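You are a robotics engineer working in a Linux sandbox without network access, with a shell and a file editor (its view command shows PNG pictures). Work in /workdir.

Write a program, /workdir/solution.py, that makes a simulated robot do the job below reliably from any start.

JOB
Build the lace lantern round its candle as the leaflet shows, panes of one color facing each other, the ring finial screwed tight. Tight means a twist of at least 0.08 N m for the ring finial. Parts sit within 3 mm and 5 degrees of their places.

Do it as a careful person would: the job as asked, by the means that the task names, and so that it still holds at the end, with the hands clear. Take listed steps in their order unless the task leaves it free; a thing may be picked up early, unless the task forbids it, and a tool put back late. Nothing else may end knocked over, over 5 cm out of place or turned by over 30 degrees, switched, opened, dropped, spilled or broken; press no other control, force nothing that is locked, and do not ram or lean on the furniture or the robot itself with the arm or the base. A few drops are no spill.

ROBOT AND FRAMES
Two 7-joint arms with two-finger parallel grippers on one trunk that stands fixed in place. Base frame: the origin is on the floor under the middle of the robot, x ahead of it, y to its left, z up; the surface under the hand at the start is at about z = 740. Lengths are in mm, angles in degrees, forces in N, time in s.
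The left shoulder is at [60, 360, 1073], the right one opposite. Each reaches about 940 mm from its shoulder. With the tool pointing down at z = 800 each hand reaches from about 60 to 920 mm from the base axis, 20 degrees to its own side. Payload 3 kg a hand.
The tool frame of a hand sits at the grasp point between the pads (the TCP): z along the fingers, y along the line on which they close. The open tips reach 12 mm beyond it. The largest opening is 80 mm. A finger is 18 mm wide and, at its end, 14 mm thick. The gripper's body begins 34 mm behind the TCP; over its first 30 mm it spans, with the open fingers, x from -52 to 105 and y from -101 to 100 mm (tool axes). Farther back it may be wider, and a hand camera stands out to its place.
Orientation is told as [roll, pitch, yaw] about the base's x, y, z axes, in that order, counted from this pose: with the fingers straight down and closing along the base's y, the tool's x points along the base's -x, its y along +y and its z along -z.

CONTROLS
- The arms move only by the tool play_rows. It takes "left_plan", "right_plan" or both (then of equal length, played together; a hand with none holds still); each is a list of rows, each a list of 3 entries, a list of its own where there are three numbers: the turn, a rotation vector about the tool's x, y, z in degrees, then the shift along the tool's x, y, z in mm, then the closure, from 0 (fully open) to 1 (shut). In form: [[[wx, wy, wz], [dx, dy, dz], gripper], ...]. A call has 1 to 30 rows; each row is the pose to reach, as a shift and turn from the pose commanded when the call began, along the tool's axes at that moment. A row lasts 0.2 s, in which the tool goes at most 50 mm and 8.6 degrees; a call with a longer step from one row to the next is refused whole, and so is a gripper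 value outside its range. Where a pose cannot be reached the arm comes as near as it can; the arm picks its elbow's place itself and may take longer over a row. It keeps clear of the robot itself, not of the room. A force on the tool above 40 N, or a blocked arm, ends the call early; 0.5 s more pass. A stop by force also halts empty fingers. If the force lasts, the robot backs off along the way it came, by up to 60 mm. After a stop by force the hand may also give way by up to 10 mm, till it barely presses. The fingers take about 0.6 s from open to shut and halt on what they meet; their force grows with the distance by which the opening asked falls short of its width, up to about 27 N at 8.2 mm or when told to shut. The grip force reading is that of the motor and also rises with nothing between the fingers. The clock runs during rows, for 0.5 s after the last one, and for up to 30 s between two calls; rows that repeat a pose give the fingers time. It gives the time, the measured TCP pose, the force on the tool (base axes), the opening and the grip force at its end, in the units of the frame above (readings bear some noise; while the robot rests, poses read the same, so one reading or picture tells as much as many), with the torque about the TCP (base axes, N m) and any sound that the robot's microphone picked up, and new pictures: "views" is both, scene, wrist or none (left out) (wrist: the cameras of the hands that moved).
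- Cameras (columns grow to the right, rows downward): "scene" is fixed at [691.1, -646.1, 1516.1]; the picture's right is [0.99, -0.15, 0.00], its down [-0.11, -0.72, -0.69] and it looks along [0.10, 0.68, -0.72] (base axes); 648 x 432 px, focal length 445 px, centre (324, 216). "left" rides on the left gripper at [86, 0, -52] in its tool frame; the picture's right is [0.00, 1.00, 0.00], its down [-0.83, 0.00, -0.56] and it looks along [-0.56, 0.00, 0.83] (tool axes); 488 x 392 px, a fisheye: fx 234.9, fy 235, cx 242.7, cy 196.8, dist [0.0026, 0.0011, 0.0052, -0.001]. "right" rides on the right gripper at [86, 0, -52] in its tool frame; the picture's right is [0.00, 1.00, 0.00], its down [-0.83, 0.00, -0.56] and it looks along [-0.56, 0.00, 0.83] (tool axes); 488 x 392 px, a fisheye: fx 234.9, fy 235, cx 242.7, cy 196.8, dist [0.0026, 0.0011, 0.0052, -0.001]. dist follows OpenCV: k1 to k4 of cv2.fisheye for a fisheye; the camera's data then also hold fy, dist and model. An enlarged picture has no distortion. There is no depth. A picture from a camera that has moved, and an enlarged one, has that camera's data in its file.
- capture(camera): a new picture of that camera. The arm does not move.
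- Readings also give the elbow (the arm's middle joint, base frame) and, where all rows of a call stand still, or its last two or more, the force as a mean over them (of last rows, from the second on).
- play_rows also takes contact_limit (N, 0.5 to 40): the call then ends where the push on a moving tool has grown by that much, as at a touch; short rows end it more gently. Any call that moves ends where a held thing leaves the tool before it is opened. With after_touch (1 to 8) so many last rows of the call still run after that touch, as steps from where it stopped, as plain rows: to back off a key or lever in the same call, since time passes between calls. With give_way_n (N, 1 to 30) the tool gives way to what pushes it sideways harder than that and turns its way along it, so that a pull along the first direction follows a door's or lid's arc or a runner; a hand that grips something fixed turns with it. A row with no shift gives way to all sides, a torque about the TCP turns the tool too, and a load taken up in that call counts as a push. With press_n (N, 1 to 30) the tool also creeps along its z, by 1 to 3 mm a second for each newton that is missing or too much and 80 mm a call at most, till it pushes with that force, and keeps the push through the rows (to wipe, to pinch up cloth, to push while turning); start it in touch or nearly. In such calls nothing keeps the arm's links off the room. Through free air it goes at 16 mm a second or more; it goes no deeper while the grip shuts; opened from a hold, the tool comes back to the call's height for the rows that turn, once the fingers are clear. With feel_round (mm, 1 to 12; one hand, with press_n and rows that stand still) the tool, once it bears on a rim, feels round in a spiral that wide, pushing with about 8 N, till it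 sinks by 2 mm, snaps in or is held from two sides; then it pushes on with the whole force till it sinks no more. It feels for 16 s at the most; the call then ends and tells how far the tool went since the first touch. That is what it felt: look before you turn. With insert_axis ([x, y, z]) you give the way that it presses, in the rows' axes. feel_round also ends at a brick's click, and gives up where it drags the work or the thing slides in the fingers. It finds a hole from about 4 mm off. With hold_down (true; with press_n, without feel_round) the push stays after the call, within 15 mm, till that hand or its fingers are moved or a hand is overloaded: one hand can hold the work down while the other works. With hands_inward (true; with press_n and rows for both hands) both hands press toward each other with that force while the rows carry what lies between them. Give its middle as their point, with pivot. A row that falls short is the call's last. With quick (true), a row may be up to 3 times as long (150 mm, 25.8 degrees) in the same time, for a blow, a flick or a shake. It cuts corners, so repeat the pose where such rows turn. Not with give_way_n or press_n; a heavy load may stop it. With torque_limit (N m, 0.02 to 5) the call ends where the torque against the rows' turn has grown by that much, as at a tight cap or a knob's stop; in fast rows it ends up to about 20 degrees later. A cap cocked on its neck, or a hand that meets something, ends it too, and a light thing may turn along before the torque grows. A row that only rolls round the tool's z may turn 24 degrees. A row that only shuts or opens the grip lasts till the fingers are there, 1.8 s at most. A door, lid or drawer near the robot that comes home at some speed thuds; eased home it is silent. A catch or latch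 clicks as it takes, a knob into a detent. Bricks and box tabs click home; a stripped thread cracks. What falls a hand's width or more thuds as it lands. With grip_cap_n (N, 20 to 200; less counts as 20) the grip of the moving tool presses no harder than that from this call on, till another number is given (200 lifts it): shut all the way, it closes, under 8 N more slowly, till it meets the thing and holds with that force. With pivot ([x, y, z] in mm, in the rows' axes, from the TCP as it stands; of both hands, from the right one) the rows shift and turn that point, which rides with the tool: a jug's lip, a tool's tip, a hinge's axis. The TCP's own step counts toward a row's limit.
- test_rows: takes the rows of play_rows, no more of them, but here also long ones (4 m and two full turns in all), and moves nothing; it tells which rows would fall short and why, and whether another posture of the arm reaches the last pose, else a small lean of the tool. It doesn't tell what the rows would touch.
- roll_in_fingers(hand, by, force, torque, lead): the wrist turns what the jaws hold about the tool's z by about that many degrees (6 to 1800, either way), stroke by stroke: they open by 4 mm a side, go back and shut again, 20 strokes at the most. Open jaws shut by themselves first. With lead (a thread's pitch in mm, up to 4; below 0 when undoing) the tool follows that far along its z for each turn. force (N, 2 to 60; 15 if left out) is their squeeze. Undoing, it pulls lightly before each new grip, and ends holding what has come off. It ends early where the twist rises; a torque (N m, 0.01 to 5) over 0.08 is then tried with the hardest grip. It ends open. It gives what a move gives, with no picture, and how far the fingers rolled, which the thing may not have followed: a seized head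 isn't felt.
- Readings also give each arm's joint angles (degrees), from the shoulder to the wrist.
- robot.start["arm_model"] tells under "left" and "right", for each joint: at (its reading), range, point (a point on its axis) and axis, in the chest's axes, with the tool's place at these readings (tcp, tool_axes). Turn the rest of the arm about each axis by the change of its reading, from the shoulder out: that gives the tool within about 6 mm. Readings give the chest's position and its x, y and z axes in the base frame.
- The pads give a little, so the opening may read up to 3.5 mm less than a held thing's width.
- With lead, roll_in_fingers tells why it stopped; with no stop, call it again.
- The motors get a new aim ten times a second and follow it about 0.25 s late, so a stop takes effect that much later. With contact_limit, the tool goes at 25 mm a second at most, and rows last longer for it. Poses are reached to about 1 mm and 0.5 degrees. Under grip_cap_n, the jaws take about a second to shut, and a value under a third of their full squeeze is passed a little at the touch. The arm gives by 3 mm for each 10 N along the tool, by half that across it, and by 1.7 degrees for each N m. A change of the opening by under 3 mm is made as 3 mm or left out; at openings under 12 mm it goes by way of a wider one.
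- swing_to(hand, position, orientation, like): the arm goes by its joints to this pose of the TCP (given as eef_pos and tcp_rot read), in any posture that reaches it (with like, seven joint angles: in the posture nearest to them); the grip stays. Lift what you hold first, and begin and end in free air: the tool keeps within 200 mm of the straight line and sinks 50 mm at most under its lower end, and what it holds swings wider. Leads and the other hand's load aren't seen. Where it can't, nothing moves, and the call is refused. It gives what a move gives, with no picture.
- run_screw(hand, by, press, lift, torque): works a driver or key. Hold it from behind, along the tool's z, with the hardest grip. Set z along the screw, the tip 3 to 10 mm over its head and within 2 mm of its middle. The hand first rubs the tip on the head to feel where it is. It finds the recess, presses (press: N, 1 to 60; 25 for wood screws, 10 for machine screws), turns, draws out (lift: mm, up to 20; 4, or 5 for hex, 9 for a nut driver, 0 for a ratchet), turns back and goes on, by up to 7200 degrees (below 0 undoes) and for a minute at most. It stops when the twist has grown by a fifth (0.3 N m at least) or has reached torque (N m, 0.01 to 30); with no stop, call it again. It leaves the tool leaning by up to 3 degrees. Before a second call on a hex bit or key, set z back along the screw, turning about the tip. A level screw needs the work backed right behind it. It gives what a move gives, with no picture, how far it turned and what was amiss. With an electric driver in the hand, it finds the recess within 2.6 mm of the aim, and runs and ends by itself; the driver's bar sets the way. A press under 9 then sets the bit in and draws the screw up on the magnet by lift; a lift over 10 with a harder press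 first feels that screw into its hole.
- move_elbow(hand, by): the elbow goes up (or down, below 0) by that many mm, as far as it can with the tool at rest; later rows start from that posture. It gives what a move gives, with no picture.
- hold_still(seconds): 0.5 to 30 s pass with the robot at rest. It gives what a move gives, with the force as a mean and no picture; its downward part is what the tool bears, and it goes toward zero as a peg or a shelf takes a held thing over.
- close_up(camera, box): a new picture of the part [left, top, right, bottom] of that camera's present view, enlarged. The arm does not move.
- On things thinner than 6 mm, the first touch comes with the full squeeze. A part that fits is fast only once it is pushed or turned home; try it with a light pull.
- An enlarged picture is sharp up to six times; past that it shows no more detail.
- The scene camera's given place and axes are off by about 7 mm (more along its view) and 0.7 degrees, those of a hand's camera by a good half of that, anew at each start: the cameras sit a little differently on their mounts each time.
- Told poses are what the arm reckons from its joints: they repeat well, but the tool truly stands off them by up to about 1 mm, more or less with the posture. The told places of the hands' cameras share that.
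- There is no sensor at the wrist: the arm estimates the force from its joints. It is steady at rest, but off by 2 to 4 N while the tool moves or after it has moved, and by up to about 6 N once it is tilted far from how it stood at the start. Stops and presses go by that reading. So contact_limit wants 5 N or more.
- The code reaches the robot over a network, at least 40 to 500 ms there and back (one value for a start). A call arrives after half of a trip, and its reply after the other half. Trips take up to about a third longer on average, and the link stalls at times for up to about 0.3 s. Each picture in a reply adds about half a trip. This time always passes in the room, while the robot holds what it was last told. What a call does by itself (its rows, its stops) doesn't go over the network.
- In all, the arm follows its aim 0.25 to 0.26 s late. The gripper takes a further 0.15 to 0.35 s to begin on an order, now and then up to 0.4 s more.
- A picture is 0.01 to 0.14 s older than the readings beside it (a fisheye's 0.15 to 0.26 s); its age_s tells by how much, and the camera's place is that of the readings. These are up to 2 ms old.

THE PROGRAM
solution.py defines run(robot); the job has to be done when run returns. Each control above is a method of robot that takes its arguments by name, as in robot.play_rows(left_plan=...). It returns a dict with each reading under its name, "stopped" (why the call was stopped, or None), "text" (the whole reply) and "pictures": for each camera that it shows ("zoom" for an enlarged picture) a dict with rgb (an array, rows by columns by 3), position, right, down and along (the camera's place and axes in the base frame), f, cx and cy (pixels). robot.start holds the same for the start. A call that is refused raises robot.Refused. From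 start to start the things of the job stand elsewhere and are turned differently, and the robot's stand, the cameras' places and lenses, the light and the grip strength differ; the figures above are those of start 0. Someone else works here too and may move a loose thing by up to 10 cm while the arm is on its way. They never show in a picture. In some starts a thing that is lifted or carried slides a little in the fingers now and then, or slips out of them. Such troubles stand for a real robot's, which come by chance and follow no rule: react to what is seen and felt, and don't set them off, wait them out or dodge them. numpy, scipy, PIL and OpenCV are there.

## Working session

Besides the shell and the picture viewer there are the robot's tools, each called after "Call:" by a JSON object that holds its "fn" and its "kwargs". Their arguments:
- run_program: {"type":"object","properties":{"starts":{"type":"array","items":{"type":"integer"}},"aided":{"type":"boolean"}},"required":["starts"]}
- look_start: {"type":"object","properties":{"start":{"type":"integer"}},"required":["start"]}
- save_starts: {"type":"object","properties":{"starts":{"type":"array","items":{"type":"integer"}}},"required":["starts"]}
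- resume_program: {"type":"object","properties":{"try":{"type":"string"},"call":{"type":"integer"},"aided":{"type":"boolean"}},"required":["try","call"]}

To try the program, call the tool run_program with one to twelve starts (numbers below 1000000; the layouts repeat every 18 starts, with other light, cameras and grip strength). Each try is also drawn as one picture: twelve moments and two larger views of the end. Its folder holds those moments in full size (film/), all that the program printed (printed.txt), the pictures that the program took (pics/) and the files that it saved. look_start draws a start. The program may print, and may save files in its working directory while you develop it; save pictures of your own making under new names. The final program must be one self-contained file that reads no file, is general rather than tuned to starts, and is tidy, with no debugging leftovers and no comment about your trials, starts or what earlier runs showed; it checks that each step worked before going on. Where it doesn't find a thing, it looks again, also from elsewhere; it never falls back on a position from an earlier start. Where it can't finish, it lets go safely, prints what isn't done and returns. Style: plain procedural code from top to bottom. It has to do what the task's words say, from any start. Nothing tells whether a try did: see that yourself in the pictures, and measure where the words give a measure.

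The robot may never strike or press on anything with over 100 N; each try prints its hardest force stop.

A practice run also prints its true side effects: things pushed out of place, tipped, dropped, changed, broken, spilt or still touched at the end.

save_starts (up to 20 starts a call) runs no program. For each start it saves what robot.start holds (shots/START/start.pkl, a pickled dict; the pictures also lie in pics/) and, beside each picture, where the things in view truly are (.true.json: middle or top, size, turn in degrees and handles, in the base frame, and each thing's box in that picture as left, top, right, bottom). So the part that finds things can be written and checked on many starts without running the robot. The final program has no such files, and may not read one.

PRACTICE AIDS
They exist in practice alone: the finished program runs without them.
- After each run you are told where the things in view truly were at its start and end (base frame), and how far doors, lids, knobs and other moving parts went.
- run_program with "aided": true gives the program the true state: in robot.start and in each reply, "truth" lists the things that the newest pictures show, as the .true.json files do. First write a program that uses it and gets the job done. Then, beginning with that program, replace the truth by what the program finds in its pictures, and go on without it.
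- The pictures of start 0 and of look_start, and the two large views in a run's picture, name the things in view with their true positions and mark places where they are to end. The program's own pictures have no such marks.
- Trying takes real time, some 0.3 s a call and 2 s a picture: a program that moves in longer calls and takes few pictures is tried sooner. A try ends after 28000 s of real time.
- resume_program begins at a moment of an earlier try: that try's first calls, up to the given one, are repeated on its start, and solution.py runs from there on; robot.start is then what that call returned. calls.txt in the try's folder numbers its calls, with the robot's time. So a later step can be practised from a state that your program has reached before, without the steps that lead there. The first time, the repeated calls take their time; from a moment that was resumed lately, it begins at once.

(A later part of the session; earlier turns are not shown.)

Call:
{"fn": "run_program", "kwargs": {"starts": [54,55,56,57,58,59,60,61,62,63], "aided": true}}

```text
start 54: the program ran to its end; ended at 187 s after 132 calls; force stops 0; side effects: none; picture: runs/037_start54/film.png
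truly, at the start (base frame, mm): lantern plinth middle [769.0, -31.0, 750.0], turned -68.0 degrees; candle socket middle [878.0, -217.0, 755.0], turned -27.0 degrees; votive candle middle [789.0, 136.0, 764.0], turned 160.0 degrees; grooved post middle [796.0, 253.0, 814.0], turned -89.0 degrees; grooved post middle [744.0, 252.0, 814.0], turned -89.0 degrees; grooved post middle [692.0, 251.0, 814.0], turned -89.0 degrees; grooved post middle [640.0, 250.0, 814.0], turned -89.0 degrees; pink lace pane middle [765.0, -337.0, 799.0], turned -104.0 degrees; teal lace pane middle [715.0, -325.0, 799.0], turned -104.0 degrees; teal lace pane middle [816.0, -349.0, 799.0], turned -104.0 degrees; pink lace pane middle [866.0, -362.0, 799.0], turned -104.0 degrees; crown frame middle [639.0, 104.0, 749.0], turned -74.0 degrees; lantern roof middle [686.0, -206.0, 770.0], turned -82.0 degrees; ring finial middle [607.0, -38.0, 747.0], turned -113.0 degrees; green satin spool middle [514.0, 650.0, 774.0], turned 11.0 degrees; red satin spool middle [525.0, 597.0, 774.0], turned -169.0 degrees
truly, at the end (base frame, mm): lantern plinth middle [769.0, -31.0, 750.0], turned -68.0 degrees; candle socket middle [878.0, -217.0, 755.0], turned -27.0 degrees; votive candle middle [789.0, 134.0, 764.0], turned 160.0 degrees; grooved post middle [796.0, 253.0, 814.0], turned -89.0 degrees; grooved post middle [688.0, 212.0, 770.0], turned -47.0 degrees; grooved post middle [692.0, 251.0, 814.0], turned -89.0 degrees; grooved post middle [640.0, 250.0, 814.0], turned -89.0 degrees; pink lace pane middle [738.0, -326.0, 808.0], turned -104.0 degrees; teal lace pane middle [713.0, -324.0, 799.0], turned -104.0 degrees; teal lace pane middle [816.0, -349.0, 799.0], turned -104.0 degrees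; pink lace pane middle [866.0, -362.0, 799.0], turned -104.0 degrees; crown frame middle [639.0, 104.0, 749.0], turned -74.0 degrees; lantern roof middle [686.0, -206.0, 770.0], turned -82.0 degrees; ring finial middle [607.0, -38.0, 747.0], turned -113.0 degrees; post stand middle [718.0, 252.0, 751.0], turned 1.0 degrees; lace lantern leaflet middle [1060.0, -33.0, 873.0], turned -80.0 degrees
post 2 from [744. 254. 813.] up 28 [688.0, 212.0, 770.0] 92 -47.0
pink 1 from [ 765. -338.  798.] up 59 [738.0, -326.0, 808.0] 29 -104.0
candle from [789. 137. 771.] up 35 [789.0, 134.0, 764.0] 0 160.0

start 55: the program ran to its end; ended at 184 s after 134 calls; force stops 0; side effects: none; picture: runs/037_start55/film.png
truly, at the start (base frame, mm): lantern plinth middle [782.0, -78.0, 750.0], turned -79.0 degrees; candle socket middle [847.0, -219.0, 755.0], turned -72.0 degrees; votive candle middle [900.0, 195.0, 764.0], turned 59.0 degrees; grooved post middle [705.0, 131.0, 814.0], turned -111.0 degrees; grooved post middle [656.0, 149.0, 814.0], turned -111.0 degrees; grooved post middle [608.0, 168.0, 814.0], turned -111.0 degrees; grooved post middle [559.0, 187.0, 814.0], turned -111.0 degrees; pink lace pane middle [743.0, -420.0, 799.0], turned -77.0 degrees; teal lace pane middle [692.0, -431.0, 799.0], turned -77.0 degrees; teal lace pane middle [794.0, -408.0, 799.0], turned -77.0 degrees; pink lace pane middle [844.0, -396.0, 799.0], turned -77.0 degrees; crown frame middle [639.0, 34.0, 749.0], turned -74.0 degrees; lantern roof middle [692.0, -282.0, 770.0], turned -83.0 degrees; ring finial middle [812.0, 114.0, 747.0], turned -16.0 degrees; post stand middle [632.0, 159.0, 751.0], turned -21.0 degrees; purple satin spool middle [535.0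, 473.0, 774.0], turned 11.0 degrees
truly, at the end (base frame, mm): lantern plinth middle [782.0, -78.0, 750.0], turned -79.0 degrees; candle socket middle [847.0, -219.0, 755.0], turned -72.0 degrees; votive candle middle [905.0, 198.0, 764.0], turned 59.0 degrees; grooved post middle [713.0, 127.0, 814.0], turned -111.0 degrees; grooved post middle [673.0, 143.0, 819.0], turned -111.0 degrees; grooved post middle [608.0, 168.0, 814.0], turned -111.0 degrees; grooved post middle [559.0, 187.0, 814.0], turned -111.0 degrees; pink lace pane middle [743.0, -420.0, 799.0], turned -77.0 degrees; teal lace pane middle [692.0, -431.0, 799.0], turned -77.0 degrees; teal lace pane middle [792.0, -407.0, 799.0], turned -77.0 degrees; pink lace pane middle [844.0, -396.0, 799.0], turned -77.0 degrees; crown frame middle [639.0, 34.0, 749.0], turned -74.0 degrees; lantern roof middle [692.0, -282.0, 770.0], turned -83.0 degrees; ring finial middle [812.0, 114.0, 747.0], turned -16.0 degrees; post stand middle [632.0, 159.0, 751.0], turned -21.0 degrees; pane stand middle [771.0, -413.0, 750.0], turned 13.0 degrees
post 1 from [656. 150. 812.] up 69 [673.0, 143.0, 819.0] 17 -111.0
teal 1 from [ 794. -408.  799.] up 15 [792.0, -407.0, 799.0] 5 -77.0
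candle from [900. 195. 771.] up 47 [905.0, 198.0, 764.0] 0 59.0

start 56: the program ran to its end; ended at 225 s after 133 calls; force stops 0; side effects: none; picture: runs/037_start56/film.png
truly, at the start (base frame, mm): lantern plinth middle [791.0, -119.0, 750.0], turned -111.0 degrees; candle socket middle [879.0, -254.0, 755.0], turned -59.0 degrees; votive candle middle [810.0, 133.0, 764.0], turned -31.0 degrees; grooved post middle [775.0, 226.0, 814.0], turned -84.0 degrees; grooved post middle [723.0, 220.0, 814.0], turned -84.0 degrees; grooved post middle [672.0, 215.0, 814.0], turned -84.0 degrees; grooved post middle [620.0, 209.0, 814.0], turned -84.0 degrees; pink lace pane middle [759.0, -415.0, 799.0], turned -85.0 degrees; teal lace pane middle [707.0, -420.0, 799.0], turned -85.0 degrees; teal lace pane middle [810.0, -410.0, 799.0], turned -85.0 degrees; pink lace pane middle [862.0, -406.0, 799.0], turned -85.0 degrees; crown frame middle [639.0, 34.0, 749.0], turned -74.0 degrees; lantern roof middle [686.0, -275.0, 770.0], turned -86.0 degrees; ring finial middle [603.0, -126.0, 747.0], turned -114.0 degrees; post stand middle [697.0, 218.0, 751.0], turned 6.0 degrees; pane stand middle [787.0, -413.0, 750.0], turned 5.0 degrees
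truly, at the end (base frame, mm): lantern plinth middle [791.0, -119.0, 750.0], turned -111.0 degrees; candle socket middle [879.0, -254.0, 755.0], turned -59.0 degrees; votive candle middle [804.0, 134.0, 764.0], turned -31.0 degrees; grooved post middle [775.0, 226.0, 814.0], turned -84.0 degrees; grooved post middle [723.0, 220.0, 814.0], turned -84.0 degrees; grooved post middle [634.0, 138.0, 749.0], turned -159.0 degrees; grooved post middle [620.0, 209.0, 814.0], turned -84.0 degrees; pink lace pane middle [759.0, -415.0, 799.0], turned -85.0 degrees; teal lace pane middle [707.0, -420.0, 799.0], turned -85.0 degrees; teal lace pane middle [811.0, -410.0, 799.0], turned -85.0 degrees; pink lace pane middle [866.0, -403.0, 799.0], turned -85.0 degrees; crown frame middle [639.0, 34.0, 749.0], turned -74.0 degrees; lantern roof middle [686.0, -275.0, 770.0], turned -86.0 degrees; ring finial middle [603.0, -126.0, 747.0], turned -114.0 degrees; post stand middle [697.0, 218.0, 751.0], turned 6.0 degrees; lace lantern leaflet middle [1017.0, -59.0, 873.0], turned -66.0 degrees
post 1 from [671. 215. 813.] up 51 [634.0, 138.0, 749.0] 90 -159.0
pink 1 from [ 863. -405.  799.] up 44 [866.0, -403.0, 799.0] 1 -85.0
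candle from [809. 134. 771.] up 37 [804.0, 134.0, 764.0] 0 -31.0

start 57: the program ran to its end; ended at 217 s after 149 calls; force stops 0; side effects: none; picture: runs/037_start57/film.png
truly, at the start (base frame, mm): lantern plinth middle [767.0, -117.0, 750.0], turned -47.0 degrees; candle socket middle [851.0, -227.0, 755.0], turned 78.0 degrees; votive candle middle [792.0, 133.0, 764.0], turned 34.0 degrees; grooved post middle [735.0, 186.0, 814.0], turned -65.0 degrees; grooved post middle [688.0, 164.0, 814.0], turned -65.0 degrees; grooved post middle [640.0, 142.0, 814.0], turned -65.0 degrees; grooved post middle [593.0, 120.0, 814.0], turned -65.0 degrees; pink lace pane middle [783.0, -421.0, 799.0], turned -54.0 degrees; teal lace pane middle [741.0, -451.0, 799.0], turned -54.0 degrees; teal lace pane middle [825.0, -390.0, 799.0], turned -54.0 degrees; pink lace pane middle [867.0, -359.0, 799.0], turned -54.0 degrees; crown frame middle [663.0, 42.0, 749.0], turned -43.0 degrees; lantern roof middle [693.0, -276.0, 770.0], turned -63.0 degrees; ring finial middle [610.0, -173.0, 747.0], turned -22.0 degrees; post stand middle [664.0, 153.0, 751.0], turned 25.0 degrees; pane stand middle [806.0, -404.0, 750.0], turned 36.0 degrees
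truly, at the end (base frame, mm): lantern plinth middle [767.0, -117.0, 750.0], turned -47.0 degrees; candle socket middle [851.0, -227.0, 755.0], turned 78.0 degrees; votive candle middle [784.0, 130.0, 764.0], turned 36.0 degrees; grooved post middle [735.0, 186.0, 814.0], turned -65.0 degrees; grooved post middle [688.0, 164.0, 814.0], turned -65.0 degrees; grooved post middle [662.0, 85.0, 770.0], turned 115.0 degrees; grooved post middle [593.0, 120.0, 814.0], turned -65.0 degrees; pink lace pane middle [783.0, -421.0, 799.0], turned -54.0 degrees; teal lace pane middle [688.0, -487.0, 753.0], turned -53.0 degrees; teal lace pane middle [825.0, -390.0, 799.0], turned -54.0 degrees; pink lace pane middle [867.0, -359.0, 799.0], turned -54.0 degrees; crown frame middle [663.0, 42.0, 749.0], turned -43.0 degrees; lantern roof middle [693.0, -276.0, 770.0], turned -63.0 degrees; ring finial middle [610.0, -173.0, 747.0], turned -22.0 degrees; post stand middle [664.0, 153.0, 751.0], turned 25.0 degrees; pane stand middle [806.0, -404.0, 750.0], turned 36.0 degrees
post 1 from [640. 142. 813.] up 43 [662.0, 85.0, 770.0] 92 115.0
teal 0 from [ 742. -450.  798.] up 42 [688.0, -487.0, 753.0] 101 -53.0
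candle from [792. 133. 771.] up 50 [784.0, 130.0, 764.0] 0 36.0

start 58: the program ran to its end; ended at 179 s after 133 calls; force stops 0; side effects: none; picture: runs/037_start58/film.png
truly, at the start (base frame, mm): lantern plinth middle [800.0, -132.0, 750.0], turned -97.0 degrees; candle socket middle [874.0, -278.0, 755.0], turned 177.0 degrees; votive candle middle [790.0, 99.0, 764.0], turned 23.0 degrees; grooved post middle [754.0, 195.0, 814.0], turned -85.0 degrees; grooved post middle [702.0, 190.0, 814.0], turned -85.0 degrees; grooved post middle [650.0, 186.0, 814.0], turned -85.0 degrees; grooved post middle [598.0, 181.0, 814.0], turned -85.0 degrees; pink lace pane middle [754.0, -419.0, 799.0], turned -82.0 degrees; teal lace pane middle [703.0, -425.0, 799.0], turned -82.0 degrees; teal lace pane middle [806.0, -412.0, 799.0], turned -82.0 degrees; pink lace pane middle [858.0, -405.0, 799.0], turned -82.0 degrees; crown frame middle [635.0, 57.0, 749.0], turned -57.0 degrees; lantern roof middle [686.0, -256.0, 770.0], turned -88.0 degrees; ring finial middle [632.0, -142.0, 747.0], turned 64.0 degrees; post stand middle [676.0, 188.0, 751.0], turned 5.0 degrees; purple satin spool middle [535.0, 473.0, 774.0], turned 11.0 degrees
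truly, at the end (base frame, mm): lantern plinth middle [800.0, -132.0, 750.0], turned -97.0 degrees; candle socket middle [876.0, -281.0, 755.0], turned 177.0 degrees; votive candle middle [790.0, 99.0, 764.0], turned 23.0 degrees; grooved post middle [754.0, 195.0, 814.0], turned -85.0 degrees; grooved post middle [702.0, 190.0, 814.0], turned -85.0 degrees; grooved post middle [645.0, 246.0, 764.0], turned 95.0 degrees; grooved post middle [598.0, 181.0, 814.0], turned -85.0 degrees; pink lace pane middle [754.0, -419.0, 799.0], turned -82.0 degrees; teal lace pane middle [703.0, -425.0, 799.0], turned -82.0 degrees; teal lace pane middle [804.0, -412.0, 799.0], turned -82.0 degrees; pink lace pane middle [834.0, -407.0, 805.0], turned -82.0 degrees; crown frame middle [635.0, 57.0, 749.0], turned -57.0 degrees; lantern roof middle [686.0, -256.0, 770.0], turned -88.0 degrees; ring finial middle [632.0, -142.0, 747.0], turned 64.0 degrees; pane stand middle [783.0, -415.0, 750.0], turned 8.0 degrees; purple satin spool middle [535.0, 473.0, 774.0], turned 11.0 degrees
post 1 from [649. 186. 813.] up 33 [645.0, 246.0, 764.0] 103 95.0
pink 1 from [ 857. -403.  798.] up 44 [834.0, -407.0, 805.0] 35 -82.0
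socket from [ 876. -279.  755.] up 25 [876.0, -281.0, 755.0] 0 177.0

start 59: the program ran to its end; ended at 145 s after 98 calls; force stops 0; side effects: none; picture: runs/037_start59/film.png
truly, at the start (base frame, mm): lantern plinth middle [780.0, 19.0, 750.0], turned -44.0 degrees; candle socket middle [922.0, -137.0, 755.0], turned 11.0 degrees; votive candle middle [786.0, 236.0, 764.0], turned -64.0 degrees; grooved post middle [749.0, 353.0, 814.0], turned -84.0 degrees; grooved post middle [697.0, 348.0, 814.0], turned -84.0 degrees; grooved post middle [645.0, 342.0, 814.0], turned -84.0 degrees; grooved post middle [593.0, 337.0, 814.0], turned -84.0 degrees; pink lace pane middle [811.0, -268.0, 799.0], turned -111.0 degrees; teal lace pane middle [762.0, -249.0, 799.0], turned -111.0 degrees; teal lace pane middle [859.0, -287.0, 799.0], turned -111.0 degrees; pink lace pane middle [908.0, -305.0, 799.0], turned -111.0 degrees; crown frame middle [647.0, 168.0, 749.0], turned -96.0 degrees; lantern roof middle [701.0, -84.0, 770.0], turned -46.0 degrees; ring finial middle [611.0, -30.0, 747.0], turned -93.0 degrees; green satin spool middle [514.0, 720.0, 774.0], turned 11.0 degrees; red satin spool middle [525.0, 667.0, 774.0], turned -169.0 degrees
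truly, at the end (base frame, mm): lantern plinth middle [780.0, 19.0, 750.0], turned -44.0 degrees; candle socket middle [922.0, -137.0, 755.0], turned 11.0 degrees; votive candle middle [786.0, 236.0, 764.0], turned -64.0 degrees; grooved post middle [810.0, 361.0, 763.0], turned -84.0 degrees; grooved post middle [697.0, 348.0, 814.0], turned -84.0 degrees; grooved post middle [645.0, 342.0, 814.0], turned -84.0 degrees; grooved post middle [593.0, 337.0, 814.0], turned -84.0 degrees; pink lace pane middle [811.0, -268.0, 799.0], turned -111.0 degrees; teal lace pane middle [762.0, -249.0, 799.0], turned -111.0 degrees; teal lace pane middle [858.0, -286.0, 799.0], turned -111.0 degrees; pink lace pane middle [879.0, -300.0, 808.0], turned -111.0 degrees; crown frame middle [647.0, 168.0, 749.0], turned -96.0 degrees; lantern roof middle [701.0, -84.0, 770.0], turned -46.0 degrees; ring finial middle [611.0, -30.0, 747.0], turned -93.0 degrees; pane stand middle [837.0, -278.0, 750.0], turned -21.0 degrees; pearl stud middle [898.0, -493.0, 749.0], turned -79.0 degrees
post 3 from [749. 352. 813.] up 41 [810.0, 361.0, 763.0] 102 -84.0
pink 0 from [ 906. -304.  798.] up 62 [879.0, -300.0, 808.0] 29 -111.0
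no plan socket

start 60: the program ran to its end; ended at 239 s after 135 calls; force stops 0; side effects: none; picture: runs/037_start60/film.png
truly, at the start (base frame, mm): lantern plinth middle [752.0, -44.0, 750.0], turned -67.0 degrees; candle socket middle [838.0, -146.0, 755.0], turned -66.0 degrees; votive candle middle [780.0, 257.0, 764.0], turned 169.0 degrees; grooved post middle [734.0, 190.0, 814.0], turned -102.0 degrees; grooved post middle [683.0, 201.0, 814.0], turned -102.0 degrees; grooved post middle [632.0, 211.0, 814.0], turned -102.0 degrees; grooved post middle [581.0, 222.0, 814.0], turned -102.0 degrees; pink lace pane middle [793.0, -327.0, 799.0], turned -104.0 degrees; teal lace pane middle [742.0, -314.0, 799.0], turned -104.0 degrees; teal lace pane middle [843.0, -339.0, 799.0], turned -104.0 degrees; pink lace pane middle [894.0, -351.0, 799.0], turned -104.0 degrees; crown frame middle [639.0, 104.0, 749.0], turned -74.0 degrees; lantern roof middle [672.0, -175.0, 770.0], turned -49.0 degrees; ring finial middle [794.0, 130.0, 747.0], turned -122.0 degrees; post stand middle [657.0, 206.0, 751.0], turned -12.0 degrees; purple satin spool middle [535.0, 544.0, 774.0], turned 11.0 degrees
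truly, at the end (base frame, mm): lantern plinth middle [752.0, -44.0, 750.0], turned -67.0 degrees; candle socket middle [838.0, -146.0, 755.0], turned -66.0 degrees; votive candle middle [782.0, 256.0, 764.0], turned 168.0 degrees; grooved post middle [734.0, 190.0, 814.0], turned -102.0 degrees; grooved post middle [683.0, 201.0, 814.0], turned -102.0 degrees; grooved post middle [632.0, 211.0, 814.0], turned -102.0 degrees; grooved post middle [537.0, 267.0, 762.0], turned -152.0 degrees; pink lace pane middle [793.0, -327.0, 799.0], turned -104.0 degrees; teal lace pane middle [742.0, -314.0, 799.0], turned -104.0 degrees; teal lace pane middle [843.0, -339.0, 799.0], turned -104.0 degrees; pink lace pane middle [893.0, -350.0, 799.0], turned -104.0 degrees; crown frame middle [639.0, 104.0, 749.0], turned -74.0 degrees; lantern roof middle [672.0, -175.0, 770.0], turned -49.0 degrees; ring finial middle [794.0, 130.0, 747.0], turned -122.0 degrees; post stand middle [657.0, 206.0, 751.0], turned -12.0 degrees; pane stand middle [821.0, -333.0, 750.0], turned -14.0 degrees
post 3 from [581. 221. 813.] up 15 [537.0, 267.0, 762.0] 100 -152.0
pink 0 from [ 894. -351.  799.] up 38 [893.0, -350.0, 799.0] 5 -104.0
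candle from [780. 257. 771.] up 67 [782.0, 256.0, 764.0] 0 168.0

start 61: the program ran to its end; ended at 210 s after 140 calls; force stops 0; side effects: none; picture: runs/037_start61/film.png
truly, at the start (base frame, mm): lantern plinth middle [758.0, -46.0, 750.0], turned -61.0 degrees; candle socket middle [822.0, -157.0, 755.0], turned -50.0 degrees; votive candle middle [823.0, 190.0, 764.0], turned 42.0 degrees; grooved post middle [733.0, 261.0, 814.0], turned -114.0 degrees; grooved post middle [686.0, 282.0, 814.0], turned -114.0 degrees; grooved post middle [638.0, 304.0, 814.0], turned -114.0 degrees; grooved post middle [591.0, 325.0, 814.0], turned -114.0 degrees; pink lace pane middle [741.0, -350.0, 799.0], turned -79.0 degrees; teal lace pane middle [690.0, -360.0, 799.0], turned -79.0 degrees; teal lace pane middle [792.0, -340.0, 799.0], turned -79.0 degrees; pink lace pane middle [843.0, -330.0, 799.0], turned -79.0 degrees; crown frame middle [652.0, 80.0, 749.0], turned -51.0 degrees; lantern roof middle [692.0, -211.0, 770.0], turned -83.0 degrees; ring finial middle [596.0, -26.0, 747.0], turned -48.0 degrees; post stand middle [662.0, 293.0, 751.0], turned -24.0 degrees; pane stand middle [769.0, -344.0, 750.0], turned 11.0 degrees
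truly, at the end (base frame, mm): lantern plinth middle [758.0, -46.0, 750.0], turned -61.0 degrees; candle socket middle [822.0, -159.0, 755.0], turned -50.0 degrees; votive candle middle [823.0, 190.0, 764.0], turned 42.0 degrees; grooved post middle [758.0, 318.0, 763.0], turned 66.0 degrees; grooved post middle [686.0, 282.0, 814.0], turned -114.0 degrees; grooved post middle [638.0, 304.0, 814.0], turned -114.0 degrees; grooved post middle [591.0, 325.0, 814.0], turned -114.0 degrees; pink lace pane middle [741.0, -350.0, 799.0], turned -79.0 degrees; teal lace pane middle [689.0, -360.0, 799.0], turned -79.0 degrees; teal lace pane middle [792.0, -340.0, 799.0], turned -79.0 degrees; pink lace pane middle [840.0, -326.0, 806.0], turned -80.0 degrees; crown frame middle [652.0, 80.0, 749.0], turned -51.0 degrees; lantern roof middle [692.0, -211.0, 770.0], turned -83.0 degrees; ring finial middle [596.0, -26.0, 747.0], turned -48.0 degrees; pane stand middle [769.0, -344.0, 750.0], turned 11.0 degrees; lace lantern leaflet middle [1018.0, 1.0, 873.0], turned -68.0 degrees
post 0 from [731. 261. 813.] up 67 [758.0, 318.0, 763.0] 102 66.0
pink 0 from [ 844. -329.  800.] up 28 [840.0, -326.0, 806.0] 14 -80.0
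socket from [ 822. -156.  757.] up 19 [822.0, -159.0, 755.0] 0 -50.0

start 62: the program ran to its end; ended at 247 s after 131 calls; force stops 0; side effects: none; picture: runs/037_start62/film.png
truly, at the start (base frame, mm): lantern plinth middle [756.0, 1.0, 750.0], turned -102.0 degrees; candle socket middle [814.0, -153.0, 755.0], turned -50.0 degrees; votive candle middle [757.0, 220.0, 764.0], turned 76.0 degrees; grooved post middle [725.0, 343.0, 814.0], turned -71.0 degrees; grooved post middle [675.0, 327.0, 814.0], turned -71.0 degrees; grooved post middle [626.0, 310.0, 814.0], turned -71.0 degrees; grooved post middle [577.0, 293.0, 814.0], turned -71.0 degrees; pink lace pane middle [705.0, -314.0, 799.0], turned -79.0 degrees; teal lace pane middle [654.0, -324.0, 799.0], turned -79.0 degrees; teal lace pane middle [756.0, -304.0, 799.0], turned -79.0 degrees; pink lace pane middle [807.0, -294.0, 799.0], turned -79.0 degrees; crown frame middle [610.0, 148.0, 749.0], turned -85.0 degrees; lantern roof middle [627.0, -116.0, 770.0], turned 23.0 degrees; ring finial middle [581.0, -14.0, 747.0], turned -25.0 degrees; post stand middle [651.0, 318.0, 751.0], turned 19.0 degrees; purple satin spool middle [499.0, 579.0, 774.0], turned 11.0 degrees
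truly, at the end (base frame, mm): lantern plinth middle [756.0, 1.0, 750.0], turned -102.0 degrees; candle socket middle [810.0, -158.0, 755.0], turned -50.0 degrees; votive candle middle [757.0, 220.0, 764.0], turned 76.0 degrees; grooved post middle [725.0, 343.0, 814.0], turned -71.0 degrees; grooved post middle [675.0, 327.0, 814.0], turned -71.0 degrees; grooved post middle [626.0, 310.0, 814.0], turned -71.0 degrees; grooved post middle [597.0, 233.0, 770.0], turned 108.0 degrees; pink lace pane middle [711.0, -315.0, 799.0], turned -79.0 degrees; teal lace pane middle [654.0, -324.0, 799.0], turned -79.0 degrees; teal lace pane middle [756.0, -304.0, 799.0], turned -79.0 degrees; pink lace pane middle [807.0, -294.0, 799.0], turned -79.0 degrees; crown frame middle [610.0, 148.0, 749.0], turned -85.0 degrees; lantern roof middle [627.0, -116.0, 770.0], turned 23.0 degrees; ring finial middle [581.0, -14.0, 747.0], turned -25.0 degrees; pane stand middle [733.0, -309.0, 750.0], turned 11.0 degrees; post stand middle [651.0, 318.0, 751.0], turned 19.0 degrees
post 0 from [576. 293. 813.] up 22 [597.0, 233.0, 770.0] 92 108.0
pink 1 from [ 706. -314.  799.] up 69 [711.0, -315.0, 799.0] 4 -79.0
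socket from [ 813. -152.  755.] up 28 [810.0, -158.0, 755.0] 0 -50.0

start 63: the program ran to its end; ended at 214 s after 131 calls; force stops 0; side effects: none; picture: runs/037_start63/film.png
truly, at the start (base frame, mm): lantern plinth middle [769.0, -80.0, 750.0], turned -73.0 degrees; candle socket middle [882.0, -280.0, 755.0], turned 131.0 degrees; votive candle middle [862.0, 236.0, 764.0], turned 6.0 degrees; grooved post middle [739.0, 267.0, 814.0], turned -40.0 degrees; grooved post middle [705.0, 227.0, 814.0], turned -40.0 degrees; grooved post middle [671.0, 188.0, 814.0], turned -40.0 degrees; grooved post middle [637.0, 148.0, 814.0], turned -40.0 degrees; pink lace pane middle [741.0, -420.0, 799.0], turned -79.0 degrees; teal lace pane middle [690.0, -430.0, 799.0], turned -79.0 degrees; teal lace pane middle [792.0, -410.0, 799.0], turned -79.0 degrees; pink lace pane middle [843.0, -400.0, 799.0], turned -79.0 degrees; crown frame middle [657.0, 51.0, 749.0], turned -65.0 degrees; lantern roof middle [685.0, -259.0, 770.0], turned -75.0 degrees; ring finial middle [603.0, -65.0, 747.0], turned 158.0 degrees; green satin spool middle [514.0, 579.0, 774.0], turned 11.0 degrees; red satin spool middle [525.0, 526.0, 774.0], turned -169.0 degrees
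truly, at the end (base frame, mm): lantern plinth middle [769.0, -80.0, 750.0], turned -73.0 degrees; candle socket middle [877.0, -282.0, 755.0], turned 131.0 degrees; votive candle middle [862.0, 236.0, 764.0], turned 6.0 degrees; grooved post middle [739.0, 267.0, 814.0], turned -40.0 degrees; grooved post middle [752.0, 189.0, 763.0], turned 140.0 degrees; grooved post middle [671.0, 188.0, 814.0], turned -40.0 degrees; grooved post middle [637.0, 148.0, 814.0], turned -40.0 degrees; pink lace pane middle [742.0, -421.0, 778.0], turned -79.0 degrees; teal lace pane middle [688.0, -431.0, 799.0], turned -79.0 degrees; teal lace pane middle [798.0, -409.0, 799.0], turned -79.0 degrees; pink lace pane middle [843.0, -400.0, 799.0], turned -79.0 degrees; crown frame middle [657.0, 51.0, 749.0], turned -65.0 degrees; lantern roof middle [685.0, -259.0, 770.0], turned -75.0 degrees; ring finial middle [603.0, -65.0, 747.0], turned 158.0 degrees; pane stand middle [769.0, -415.0, 750.0], turned 11.0 degrees; purple satin spool middle [535.0, 473.0, 774.0], turned 11.0 degrees
post 2 from [705. 226. 812.] up 30 [752.0, 189.0, 763.0] 103 140.0
pink 1 from [ 742. -421.  799.] up 57 [742.0, -421.0, 778.0] 72 -79.0
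socket from [ 883. -281.  755.] up 26 [877.0, -282.0, 755.0] 0 131.0
```

```bash
cd /workdir; ls; wc -l src/*; cat mk.sh; cat src/a_base.py src/b_models.py src/c_motion.py
```

```text
__pycache__
dev
dump.py
mk.sh
pics
runs
shots
solution.py
src
src_v0
src_v1
src_v2
start0
   67 src/a_base.py
  169 src/b_models.py
  162 src/c_motion.py
  356 src/d_vision.py
  259 src/e_plan.py
  156 src/f_look.py
  517 src/g_steps.py
 1686 total
#!/bin/bash
cd /workdir; cat src/*.py "$@" > solution.py; python3 -m py_compile solution.py && echo built
"""Builds the lace lantern: plinth, socket, candle, posts, panes, crown frame, roof, ring finial.

Lengths are in mm, angles in degrees; a pose is a 4 x 4 matrix in the base frame.
"""
import itertools

import cv2
import numpy as np
from numpy.linalg import inv, norm
from scipy.ndimage import gaussian_filter1d
from scipy.spatial import ConvexHull
from scipy.spatial.transform import Rotation

HANDS = ("left", "right")
OTHER = {"left": "right", "right": "left"}
SIDE = {"left": 1, "right": -1}
UP = np.array([0.0, 0.0, 1.0])


class Trouble(Exception):
    """A step did not work out; the text says what was seen or felt."""


# ---------------------------------------------------------------- poses

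def pose_of(shift=(0, 0, 0), turn=(0, 0, 0)):
    pose = np.eye(4)
    pose[:3, :3] = cv2.Rodrigues(np.radians(np.asarray(turn, float)))[0]
    pose[:3, 3] = shift
    return pose


def move(x=0.0, y=0.0, z=0.0):
    return pose_of((x, y, z))


def spin(x=0.0, y=0.0, z=0.0):
    return pose_of(turn=(x, y, z))


def carry(pose, points):
    return np.asarray(points, float) @ pose[:3, :3].T + pose[:3, 3]


def turn_of(pose):
    return Rotation.from_matrix(pose[:3, :3]).as_rotvec(degrees=True)


def yaw_of(pose):
    return np.degrees(np.arctan2(pose[1, 0], pose[0, 0]))


def lean_of(pose):
    return np.degrees(np.arccos(np.clip(pose[2, 2], -1, 1)))


def gap(a, b):
    """Distance and angle between two poses."""
    return norm(a[:3, 3] - b[:3, 3]), norm(turn_of(inv(a) @ b))


def unit(v):
    return v / np.maximum(norm(v, axis=-1, keepdims=True), 1e-9)


DOWN = spin(y=180)
MOUNT = move(86.3, 0, -52) @ spin(y=-34.23) @ spin(z=90)


# ---------------------------------------------------------------- shapes
# A model holds edge samples (point, tangent, radius of a round outline) and convex solids.

def line(a, b, radius=0.0, step=3.0):
    a, b = np.array(a, float), np.array(b, float)
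    count = max(1, int((norm(b - a) - 1) / step))
    along = 0.5 + (np.arange(count) - (count - 1) / 2) * step / norm(b - a)
    return np.c_[a + along[:, None] * (b - a), np.tile(unit(b - a), (count, 1)), np.full(count, radius)]


def oblong(half_x, half_y, z, x=0.0, y=0.0):
    return np.array([[x + i * half_x, y + j * half_y, z] for i, j in ((1, 1), (-1, 1), (-1, -1), (1, -1))], float)


def disc(radius, z, count=16):
    angle = np.arange(count) * 2 * np.pi / count
    return np.c_[radius * np.cos(angle), radius * np.sin(angle), np.full(count, z)]


def loop(corners, step=3.0):
    return np.vstack([line(a, b, step=step) for a, b in zip(corners, np.roll(corners, -1, 0))])


def rungs(lower, upper, step=3.0):
    return np.vstack([line(a, b, step=step) for a, b in zip(lower, upper)])


def circle(radius, z, count=40, tube=0.0):
    points = disc(radius, z, count)
    return np.c_[points, unit(np.cross(UP, points)), np.full(count, tube)]


def flanks(radius, low, high):
    return np.vstack([line((0, 0, low), (0, 0, high), side * radius, 1.5) for side in (1, -1)])


def block(x, y, z):
    return np.array(list(itertools.product(x, y, z)), float)


def drum(radius, low, high):
    return np.r_[disc(radius, low), disc(radius, high)]


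def cage(half_x, half_y, low, high):
    lower, upper = oblong(half_x, half_y, low), oblong(half_x, half_y, high)
    return np.r_[loop(lower), loop(upper), rungs(lower, upper)]


def placed(pose, edges):
    return np.c_[carry(pose, edges[:, :3]), edges[:, 3:6] @ pose[:3, :3].T, edges[:, 6]]


def model(edges, solids, **more):
    faces = [np.unique(ConvexHull(corners).equations.round(4), axis=0) for corners in solids]
    return dict(more, edges=np.vstack(edges), faces=faces, solids=solids, corners=np.vstack(solids))


def bulk(*solids):
    return model([np.zeros((0, 7))], list(solids))


QUARTERS = [spin(z=90 * k) for k in range(4)]
POCKETS = oblong(42, 42, 20)
SLOTS = (-78, -26, 26, 78)


def plinth_model():
    return model([cage(59, 59, 0, 20), circle(24.5, 20)] + [loop(oblong(9.3, 9.3, 20, x, y)) for x, y, _ in POCKETS],
                 [block((-59, 59), (-59, 59), (0, 20))], period=90, colour="brown",
                 spots=np.r_[oblong(54, 20, 20), oblong(20, 54, 20), disc(34, 20, 8), oblong(54, 54, 20)])


def socket_model():
    return model([circle(24, 30), circle(20.4, 30), circle(24, 0), flanks(24, 0, 30)], [drum(24, 0, 30)],
                 period=0, colour="gold", spots=np.r_[disc(21, 30, 8), disc(10, 30, 4)])


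def candle_model():
    return model([circle(16.8, 48), circle(18.3, 46.1), circle(18.3, 0.3), flanks(18.35, 0, 46)],
                 [np.r_[drum(18.3, 0, 46.1), disc(16.8, 48)]],
                 period=0, colour="yellow", spots=np.r_[disc(13, 48, 8), disc(8, 20, 4)])


def post_model():
    notch = np.array([[9, -9], [9, -2.7], [5, -2.7], [5, 2.7], [9, 2.7]])
    section = np.vstack([carry(quarter, np.c_[notch, np.zeros(5)]) for quarter in QUARTERS])
    lips = section[abs(section).max(1) > 8]
    return model([loop(section, 1.5), loop(section + 136 * UP, 1.5), rungs(lips, lips + 136 * UP, 6)],
                 [block((-9, 9), (-9, 9), (0, 136))], period=90, colour="white",
                 spots=np.r_[oblong(5.5, 5.5, 136), oblong(2, 2, 136), oblong(5, 5, 110), oblong(5, 5, 80)])


def pane_model(colour):
    return model([cage(2, 36.5, 0, 109)], [block((-2, 2), (-36.5, 36.5), (0, 109))], period=180, colour=colour,
                 spots=np.r_[block([0], np.linspace(-33, 33, 7), [107]), block([0], (-33, 33), (95, 80))])


def frame_model():
    bars = [carry(quarter, block((27, 57), (-57, 57), (0, 18))) for quarter in QUARTERS]
    return model([cage(57, 57, 0, 18), cage(27, 27, 0, 18)], bars, period=90, colour="brown",
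                 spots=np.r_[oblong(52, 20, 18), oblong(20, 52, 18), oblong(33, 33, 18), oblong(52, 52, 18)])


def roof_model():
    eave, neck, top, half = 12.5, 36.7, 51.7, 12.0
    eaves, shoulders = oblong(50, 50, eave), oblong(half, half, neck)
    return model([loop(oblong(50, 50, 9)), loop(eaves), rungs(eaves, shoulders), cage(half, half, neck, top)],
                 [np.r_[oblong(50, 50, 9), eaves, shoulders], block((-half, half), (-half, half), (neck, top)),
                  block((-26.5, 26.5), (-26.5, 26.5), (0, 9)), drum(3, top, 61)],
                 period=90, colour="teal", spots=np.r_[oblong(44, 44, 15), oblong(44, 15, 15), oblong(15, 44, 15)])


def finial_model():
    hub, middle, bend, wire = 11.8, 26.7, 13.1, 2.7
    ring = move(z=middle) @ spin(x=90)
    rims = [placed(ring, circle(bend, 0, 28, side * wire)) for side in (1, -1)]
    rims += [line((0, -0.8, middle), (0, 0.8, middle), side * (bend + wire), 0.1) for side in (1, -1)]
    arcs = [carry(ring @ spin(z=30 * k) @ move(bend) @ spin(x=90), drum(wire - 0.3, -3.5, 3.5)) for k in range(12)]
    return model(rims + [circle(9.7, 0.5, 24), circle(9.9, hub, 24), flanks(9.9, 0.5, hub)], [drum(9.8, 0, hub)] + arcs,
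                 period=180, colour="gold", spots=np.r_[carry(ring, disc(bend, 0, 10)), disc(5, 6, 4)])


def stand_model(length, breadth, height):
    return model([cage(length / 2, breadth / 2, 0, height)],
                 [block((-length / 2, length / 2), (-breadth / 2, breadth / 2), (0, height))])


def rack_model(stand, part, foot, colour, spots):
    """A stand together with the four parts that it holds."""
    seats = [move(x, 0, foot) for x in SLOTS]
    return model([stand["edges"]] + [placed(seat, part["edges"][::2]) for seat in seats if colour == "white"],
                 stand["solids"] + [carry(seat, part["corners"]) for seat in seats], period=180, colour=colour,
                 spots=np.vstack([carry(seat, spots) for seat in seats]), seats=seats)


def finger_model(opening):
    """The borders between the black pads and the white fingers, and what of the hand hides things."""
    edges, solids = [], [block((-33, 33), (-101, 101), (-105, -33))]
    for side in (1, -1):
        pose = np.diag([1.0, side, 1, 1]) @ move(y=opening / 2)
        edges += [placed(pose, line((8.58, 9.49, 8), (8.75, 9.41, -5), step=0.7)),
                  placed(pose, line((7, 8.11, -5), (-7, 8.0, -5.06), step=0.7))]
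        solids += [carry(pose, block((-9, 9), (0, 14), (-5, 12))),
                   carry(pose, np.r_[block((-9, 9), (8, 15), [-5]), block((-10.5, 10.5), (12, 27), (-20, -34))])]
    return model(edges, solids)


MODELS = {"plinth": plinth_model(), "socket": socket_model(), "candle": candle_model(), "post": post_model(),
          "teal": pane_model("teal"), "pink": pane_model("pink"), "frame": frame_model(), "roof": roof_model(),
          "finial": finial_model(), "poststand": stand_model(200, 52, 22), "panestand": stand_model(196, 94, 20)}
MODELS["tower"] = bulk(block((-60, 60), (-60, 60), (0, 151)), np.r_[oblong(52, 52, 154), oblong(14, 14, 180)],
                       drum(18, 150, 202))
MODELS["postrack"] = rack_model(MODELS["poststand"], MODELS["post"], 6, "white", oblong(4, 4, 136))
MODELS["panerack"] = rack_model(MODELS["panestand"], MODELS["teal"], 5, "pane", block([0], (-32, 32), (80, 98)))


def kind(name):
    return name.split()[0]


def shape(name):
    return MODELS[kind(name)]


def corners(name, pose):
    return carry(pose, shape(name)["corners"])


# ---------------------------------------------------------------- the arms

LINK = {}                              # the robot and its latest readings
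AT = {}                                # where each tool is
OPENING = {}                           # the opening last asked of each gripper
BIAS = {}                              # what a pose reading lacks to agree with the camera's place
WORLD = {}                             # the pose of each thing found
HELD = {}                              # for a hand that holds a part: its name and its pose in the tool frame
GRIPPED = {}                           # the width of what each hand gripped last
ROUTE = {}                             # for each part: where it was taken from, then where it was going
TRIED = []                             # the grasps used so far on parts that were not parked: name, hand, grasp
SHORT = "it fell short"


def call(control, **arguments):
    try:
        reply = getattr(LINK["robot"], control)(**arguments)
    except LINK["robot"].Refused as refusal:
        raise Trouble("%s was refused: %s" % (control, refusal))
    LINK.update({k: v for k, v in reply.items() if k.startswith(HANDS)})
    return reply


def told(hand):
    pose = np.eye(4)
    pose[:3, :3] = Rotation.from_euler("xyz", LINK[hand + "_tcp_rot"], degrees=True).as_matrix()
    pose[:3, 3] = np.array(LINK[hand + "_eef_pos"]) + BIAS[hand]
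    return pose @ DOWN


def note(hand, tool):
    AT[hand] = tool
    if hand in HELD:
        WORLD[HELD[hand][0]] = tool @ HELD[hand][1]


def width(hand):
    return LINK[hand + "_gripper_width"]


def shoulder(hand):
    return np.array([60.0, 360.0 * SIDE[hand], 1073.0])


def bearing(hand, point):
    return np.degrees(np.arctan2(point[1] - shoulder(hand)[1], point[0] - shoulder(hand)[0]))


def split(hand, tool):
    """A tool pose as place, lean (a level rotation vector) and yaw within the wrist's range."""
    axis = np.cross(-UP, tool[:3, 2])
    lean = unit(axis) * np.degrees(np.arctan2(norm(axis), -tool[2, 2]))
    middle = bearing(hand, tool[:3, 3]) - 45 * SIDE[hand]
    yaw = (yaw_of(pose_of(turn=-lean) @ tool @ DOWN) - middle + 180) % 360 - 180 + middle
    return np.r_[tool[:3, 3], lean, yaw]


def join(parts):
    return pose_of(parts[:3], parts[3:6]) @ spin(z=parts[6]) @ DOWN


def way(hand, start, goal, speed=220.0):
    """Poses, one a row, that lead smoothly from start to goal."""
    a, b = split(hand, start), split(hand, goal)
    rows = max(norm((b - a)[:3]) / (speed * 0.2), (norm((b - a)[3:6]) + abs(b[6] - a[6])) / 8.0)
    if rows < 0.02:
        return [goal]
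    ramp = int(min(3, np.ceil(2 * rows)))
    pace = np.convolve(np.ones(int(np.ceil(rows))), np.ones(ramp))
    return [join(a + (b - a) * s) for s in np.cumsum(pace) / pace.sum()]


def play(paths, **options):
    """Plays a list of poses for each hand named; gives the reason for an early end, or None."""
    count = max(len(path) for path in paths.values())
    paths = {hand: path + path[-1:] * (count - len(path)) for hand, path in paths.items()}
    done = 0
    while done < count:
        end = min(count, done + 30)
        while any(gap(AT[hand], pose)[1] > 170 for hand in paths for pose in paths[hand][done:end]):
            end -= 1
        plans = {}
        for hand, path in paths.items():
            steps = [inv(AT[hand]) @ pose for pose in path[done:end]]
            plans[hand + "_plan"] = [[turn_of(s).tolist(), s[:3, 3].tolist(), 1 - OPENING[hand] / 80] for s in steps]
        stopped = call("play_rows", **plans, **options)["stopped"]
        for hand, path in paths.items():
            distance, angle = gap(told(hand), path[end - 1])
            if not stopped and (distance > 3 or angle > 2):
                stopped = SHORT
            note(hand, told(hand) if stopped else path[end - 1])
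        if stopped:
            return stopped
        done = end
    return None


def go(hand, *goals, speed=220.0):
    """Moves through free air by way of the given poses."""
    path = []
    for goal in goals:
        path += way(hand, path[-1] if path else AT[hand], goal, speed)
    stopped = play({hand: path})
    if stopped == SHORT and gap(AT[hand], goals[-1])[0] < 15:
        stopped = play({hand: way(hand, AT[hand], goals[-1], 60)})
    if stopped:
        raise Trouble("the %s hand was stopped on its way: %s" % (hand, stopped))


def feel(hand, goal, speed=20.0, limit=8.0):
    """Moves slowly toward a pose and stops at a touch; gives the distance that was left."""
    play({hand: way(hand, AT[hand], goal, speed)}, contact_limit=limit)
    return gap(told(hand), goal)[0]


def jaws(hand, opening):
    OPENING[hand] = float(np.clip(opening, 0, 80))
    play({hand: [AT[hand]]})
    return width(hand)


# ---------------------------------------------------------------- pictures

LENS = {}                              # each hand camera's fisheye data
EYE = {}                               # each hand camera's true pose on its tool


def camera_pose(picture):
    u, _, vt = np.linalg.svd(np.c_[picture["right"], picture["down"], picture["along"]])
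    pose = move(*picture["position"])
    pose[:3, :3] = u @ vt
    return pose


def photo(hand, points, margin=4.0):
    """An enlarged picture from a hand's camera that takes in the given points."""
    lens = LENS[hand]
    seen = carry(inv(AT[hand] @ EYE[hand]), points).reshape(-1, 3)
    angle = np.minimum(np.arctan2(norm(seen[:, :2], axis=1), seen[:, 2]), 0.85)
    pixels = unit(seen[:, :2]) * angle[:, None] * lens["f"] + [lens["cx"], lens["cy"]]
    size = np.array(lens["rgb"].shape[1::-1], float)
    middle = (pixels.min(0) + pixels.max(0)) / 2
    half = np.maximum(np.ptp(pixels, axis=0) / 2 + margin, 32)
    box = np.r_[np.clip(middle - half, 0, size - 40), np.clip(middle + half, 40, size)]
    picture = call("close_up", camera=hand, box=box.tolist())["pictures"]["zoom"]
    note(hand, camera_pose(picture) @ inv(MOUNT))
    return {"image": picture["rgb"].astype(np.float32), "f": picture["f"], "hand": hand, "tool": AT[hand],
            "centre": np.array([picture["cx"], picture["cy"]]) - 0.5, "width": width(hand)}


def wake(robot):
    for record in (LINK, WORLD, HELD, ROUTE, TRIED, SEATED, TINT, MAT):
        record.clear()
    LINK.update(robot.start, robot=robot)
    for hand in HANDS:
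        LENS[hand] = robot.start["pictures"][hand]
        AT[hand] = camera_pose(LENS[hand]) @ inv(MOUNT)
        BIAS[hand] = AT[hand][:3, 3] - robot.start[hand + "_eef_pos"]
        EYE[hand] = MOUNT
        OPENING[hand] = 80.0
```

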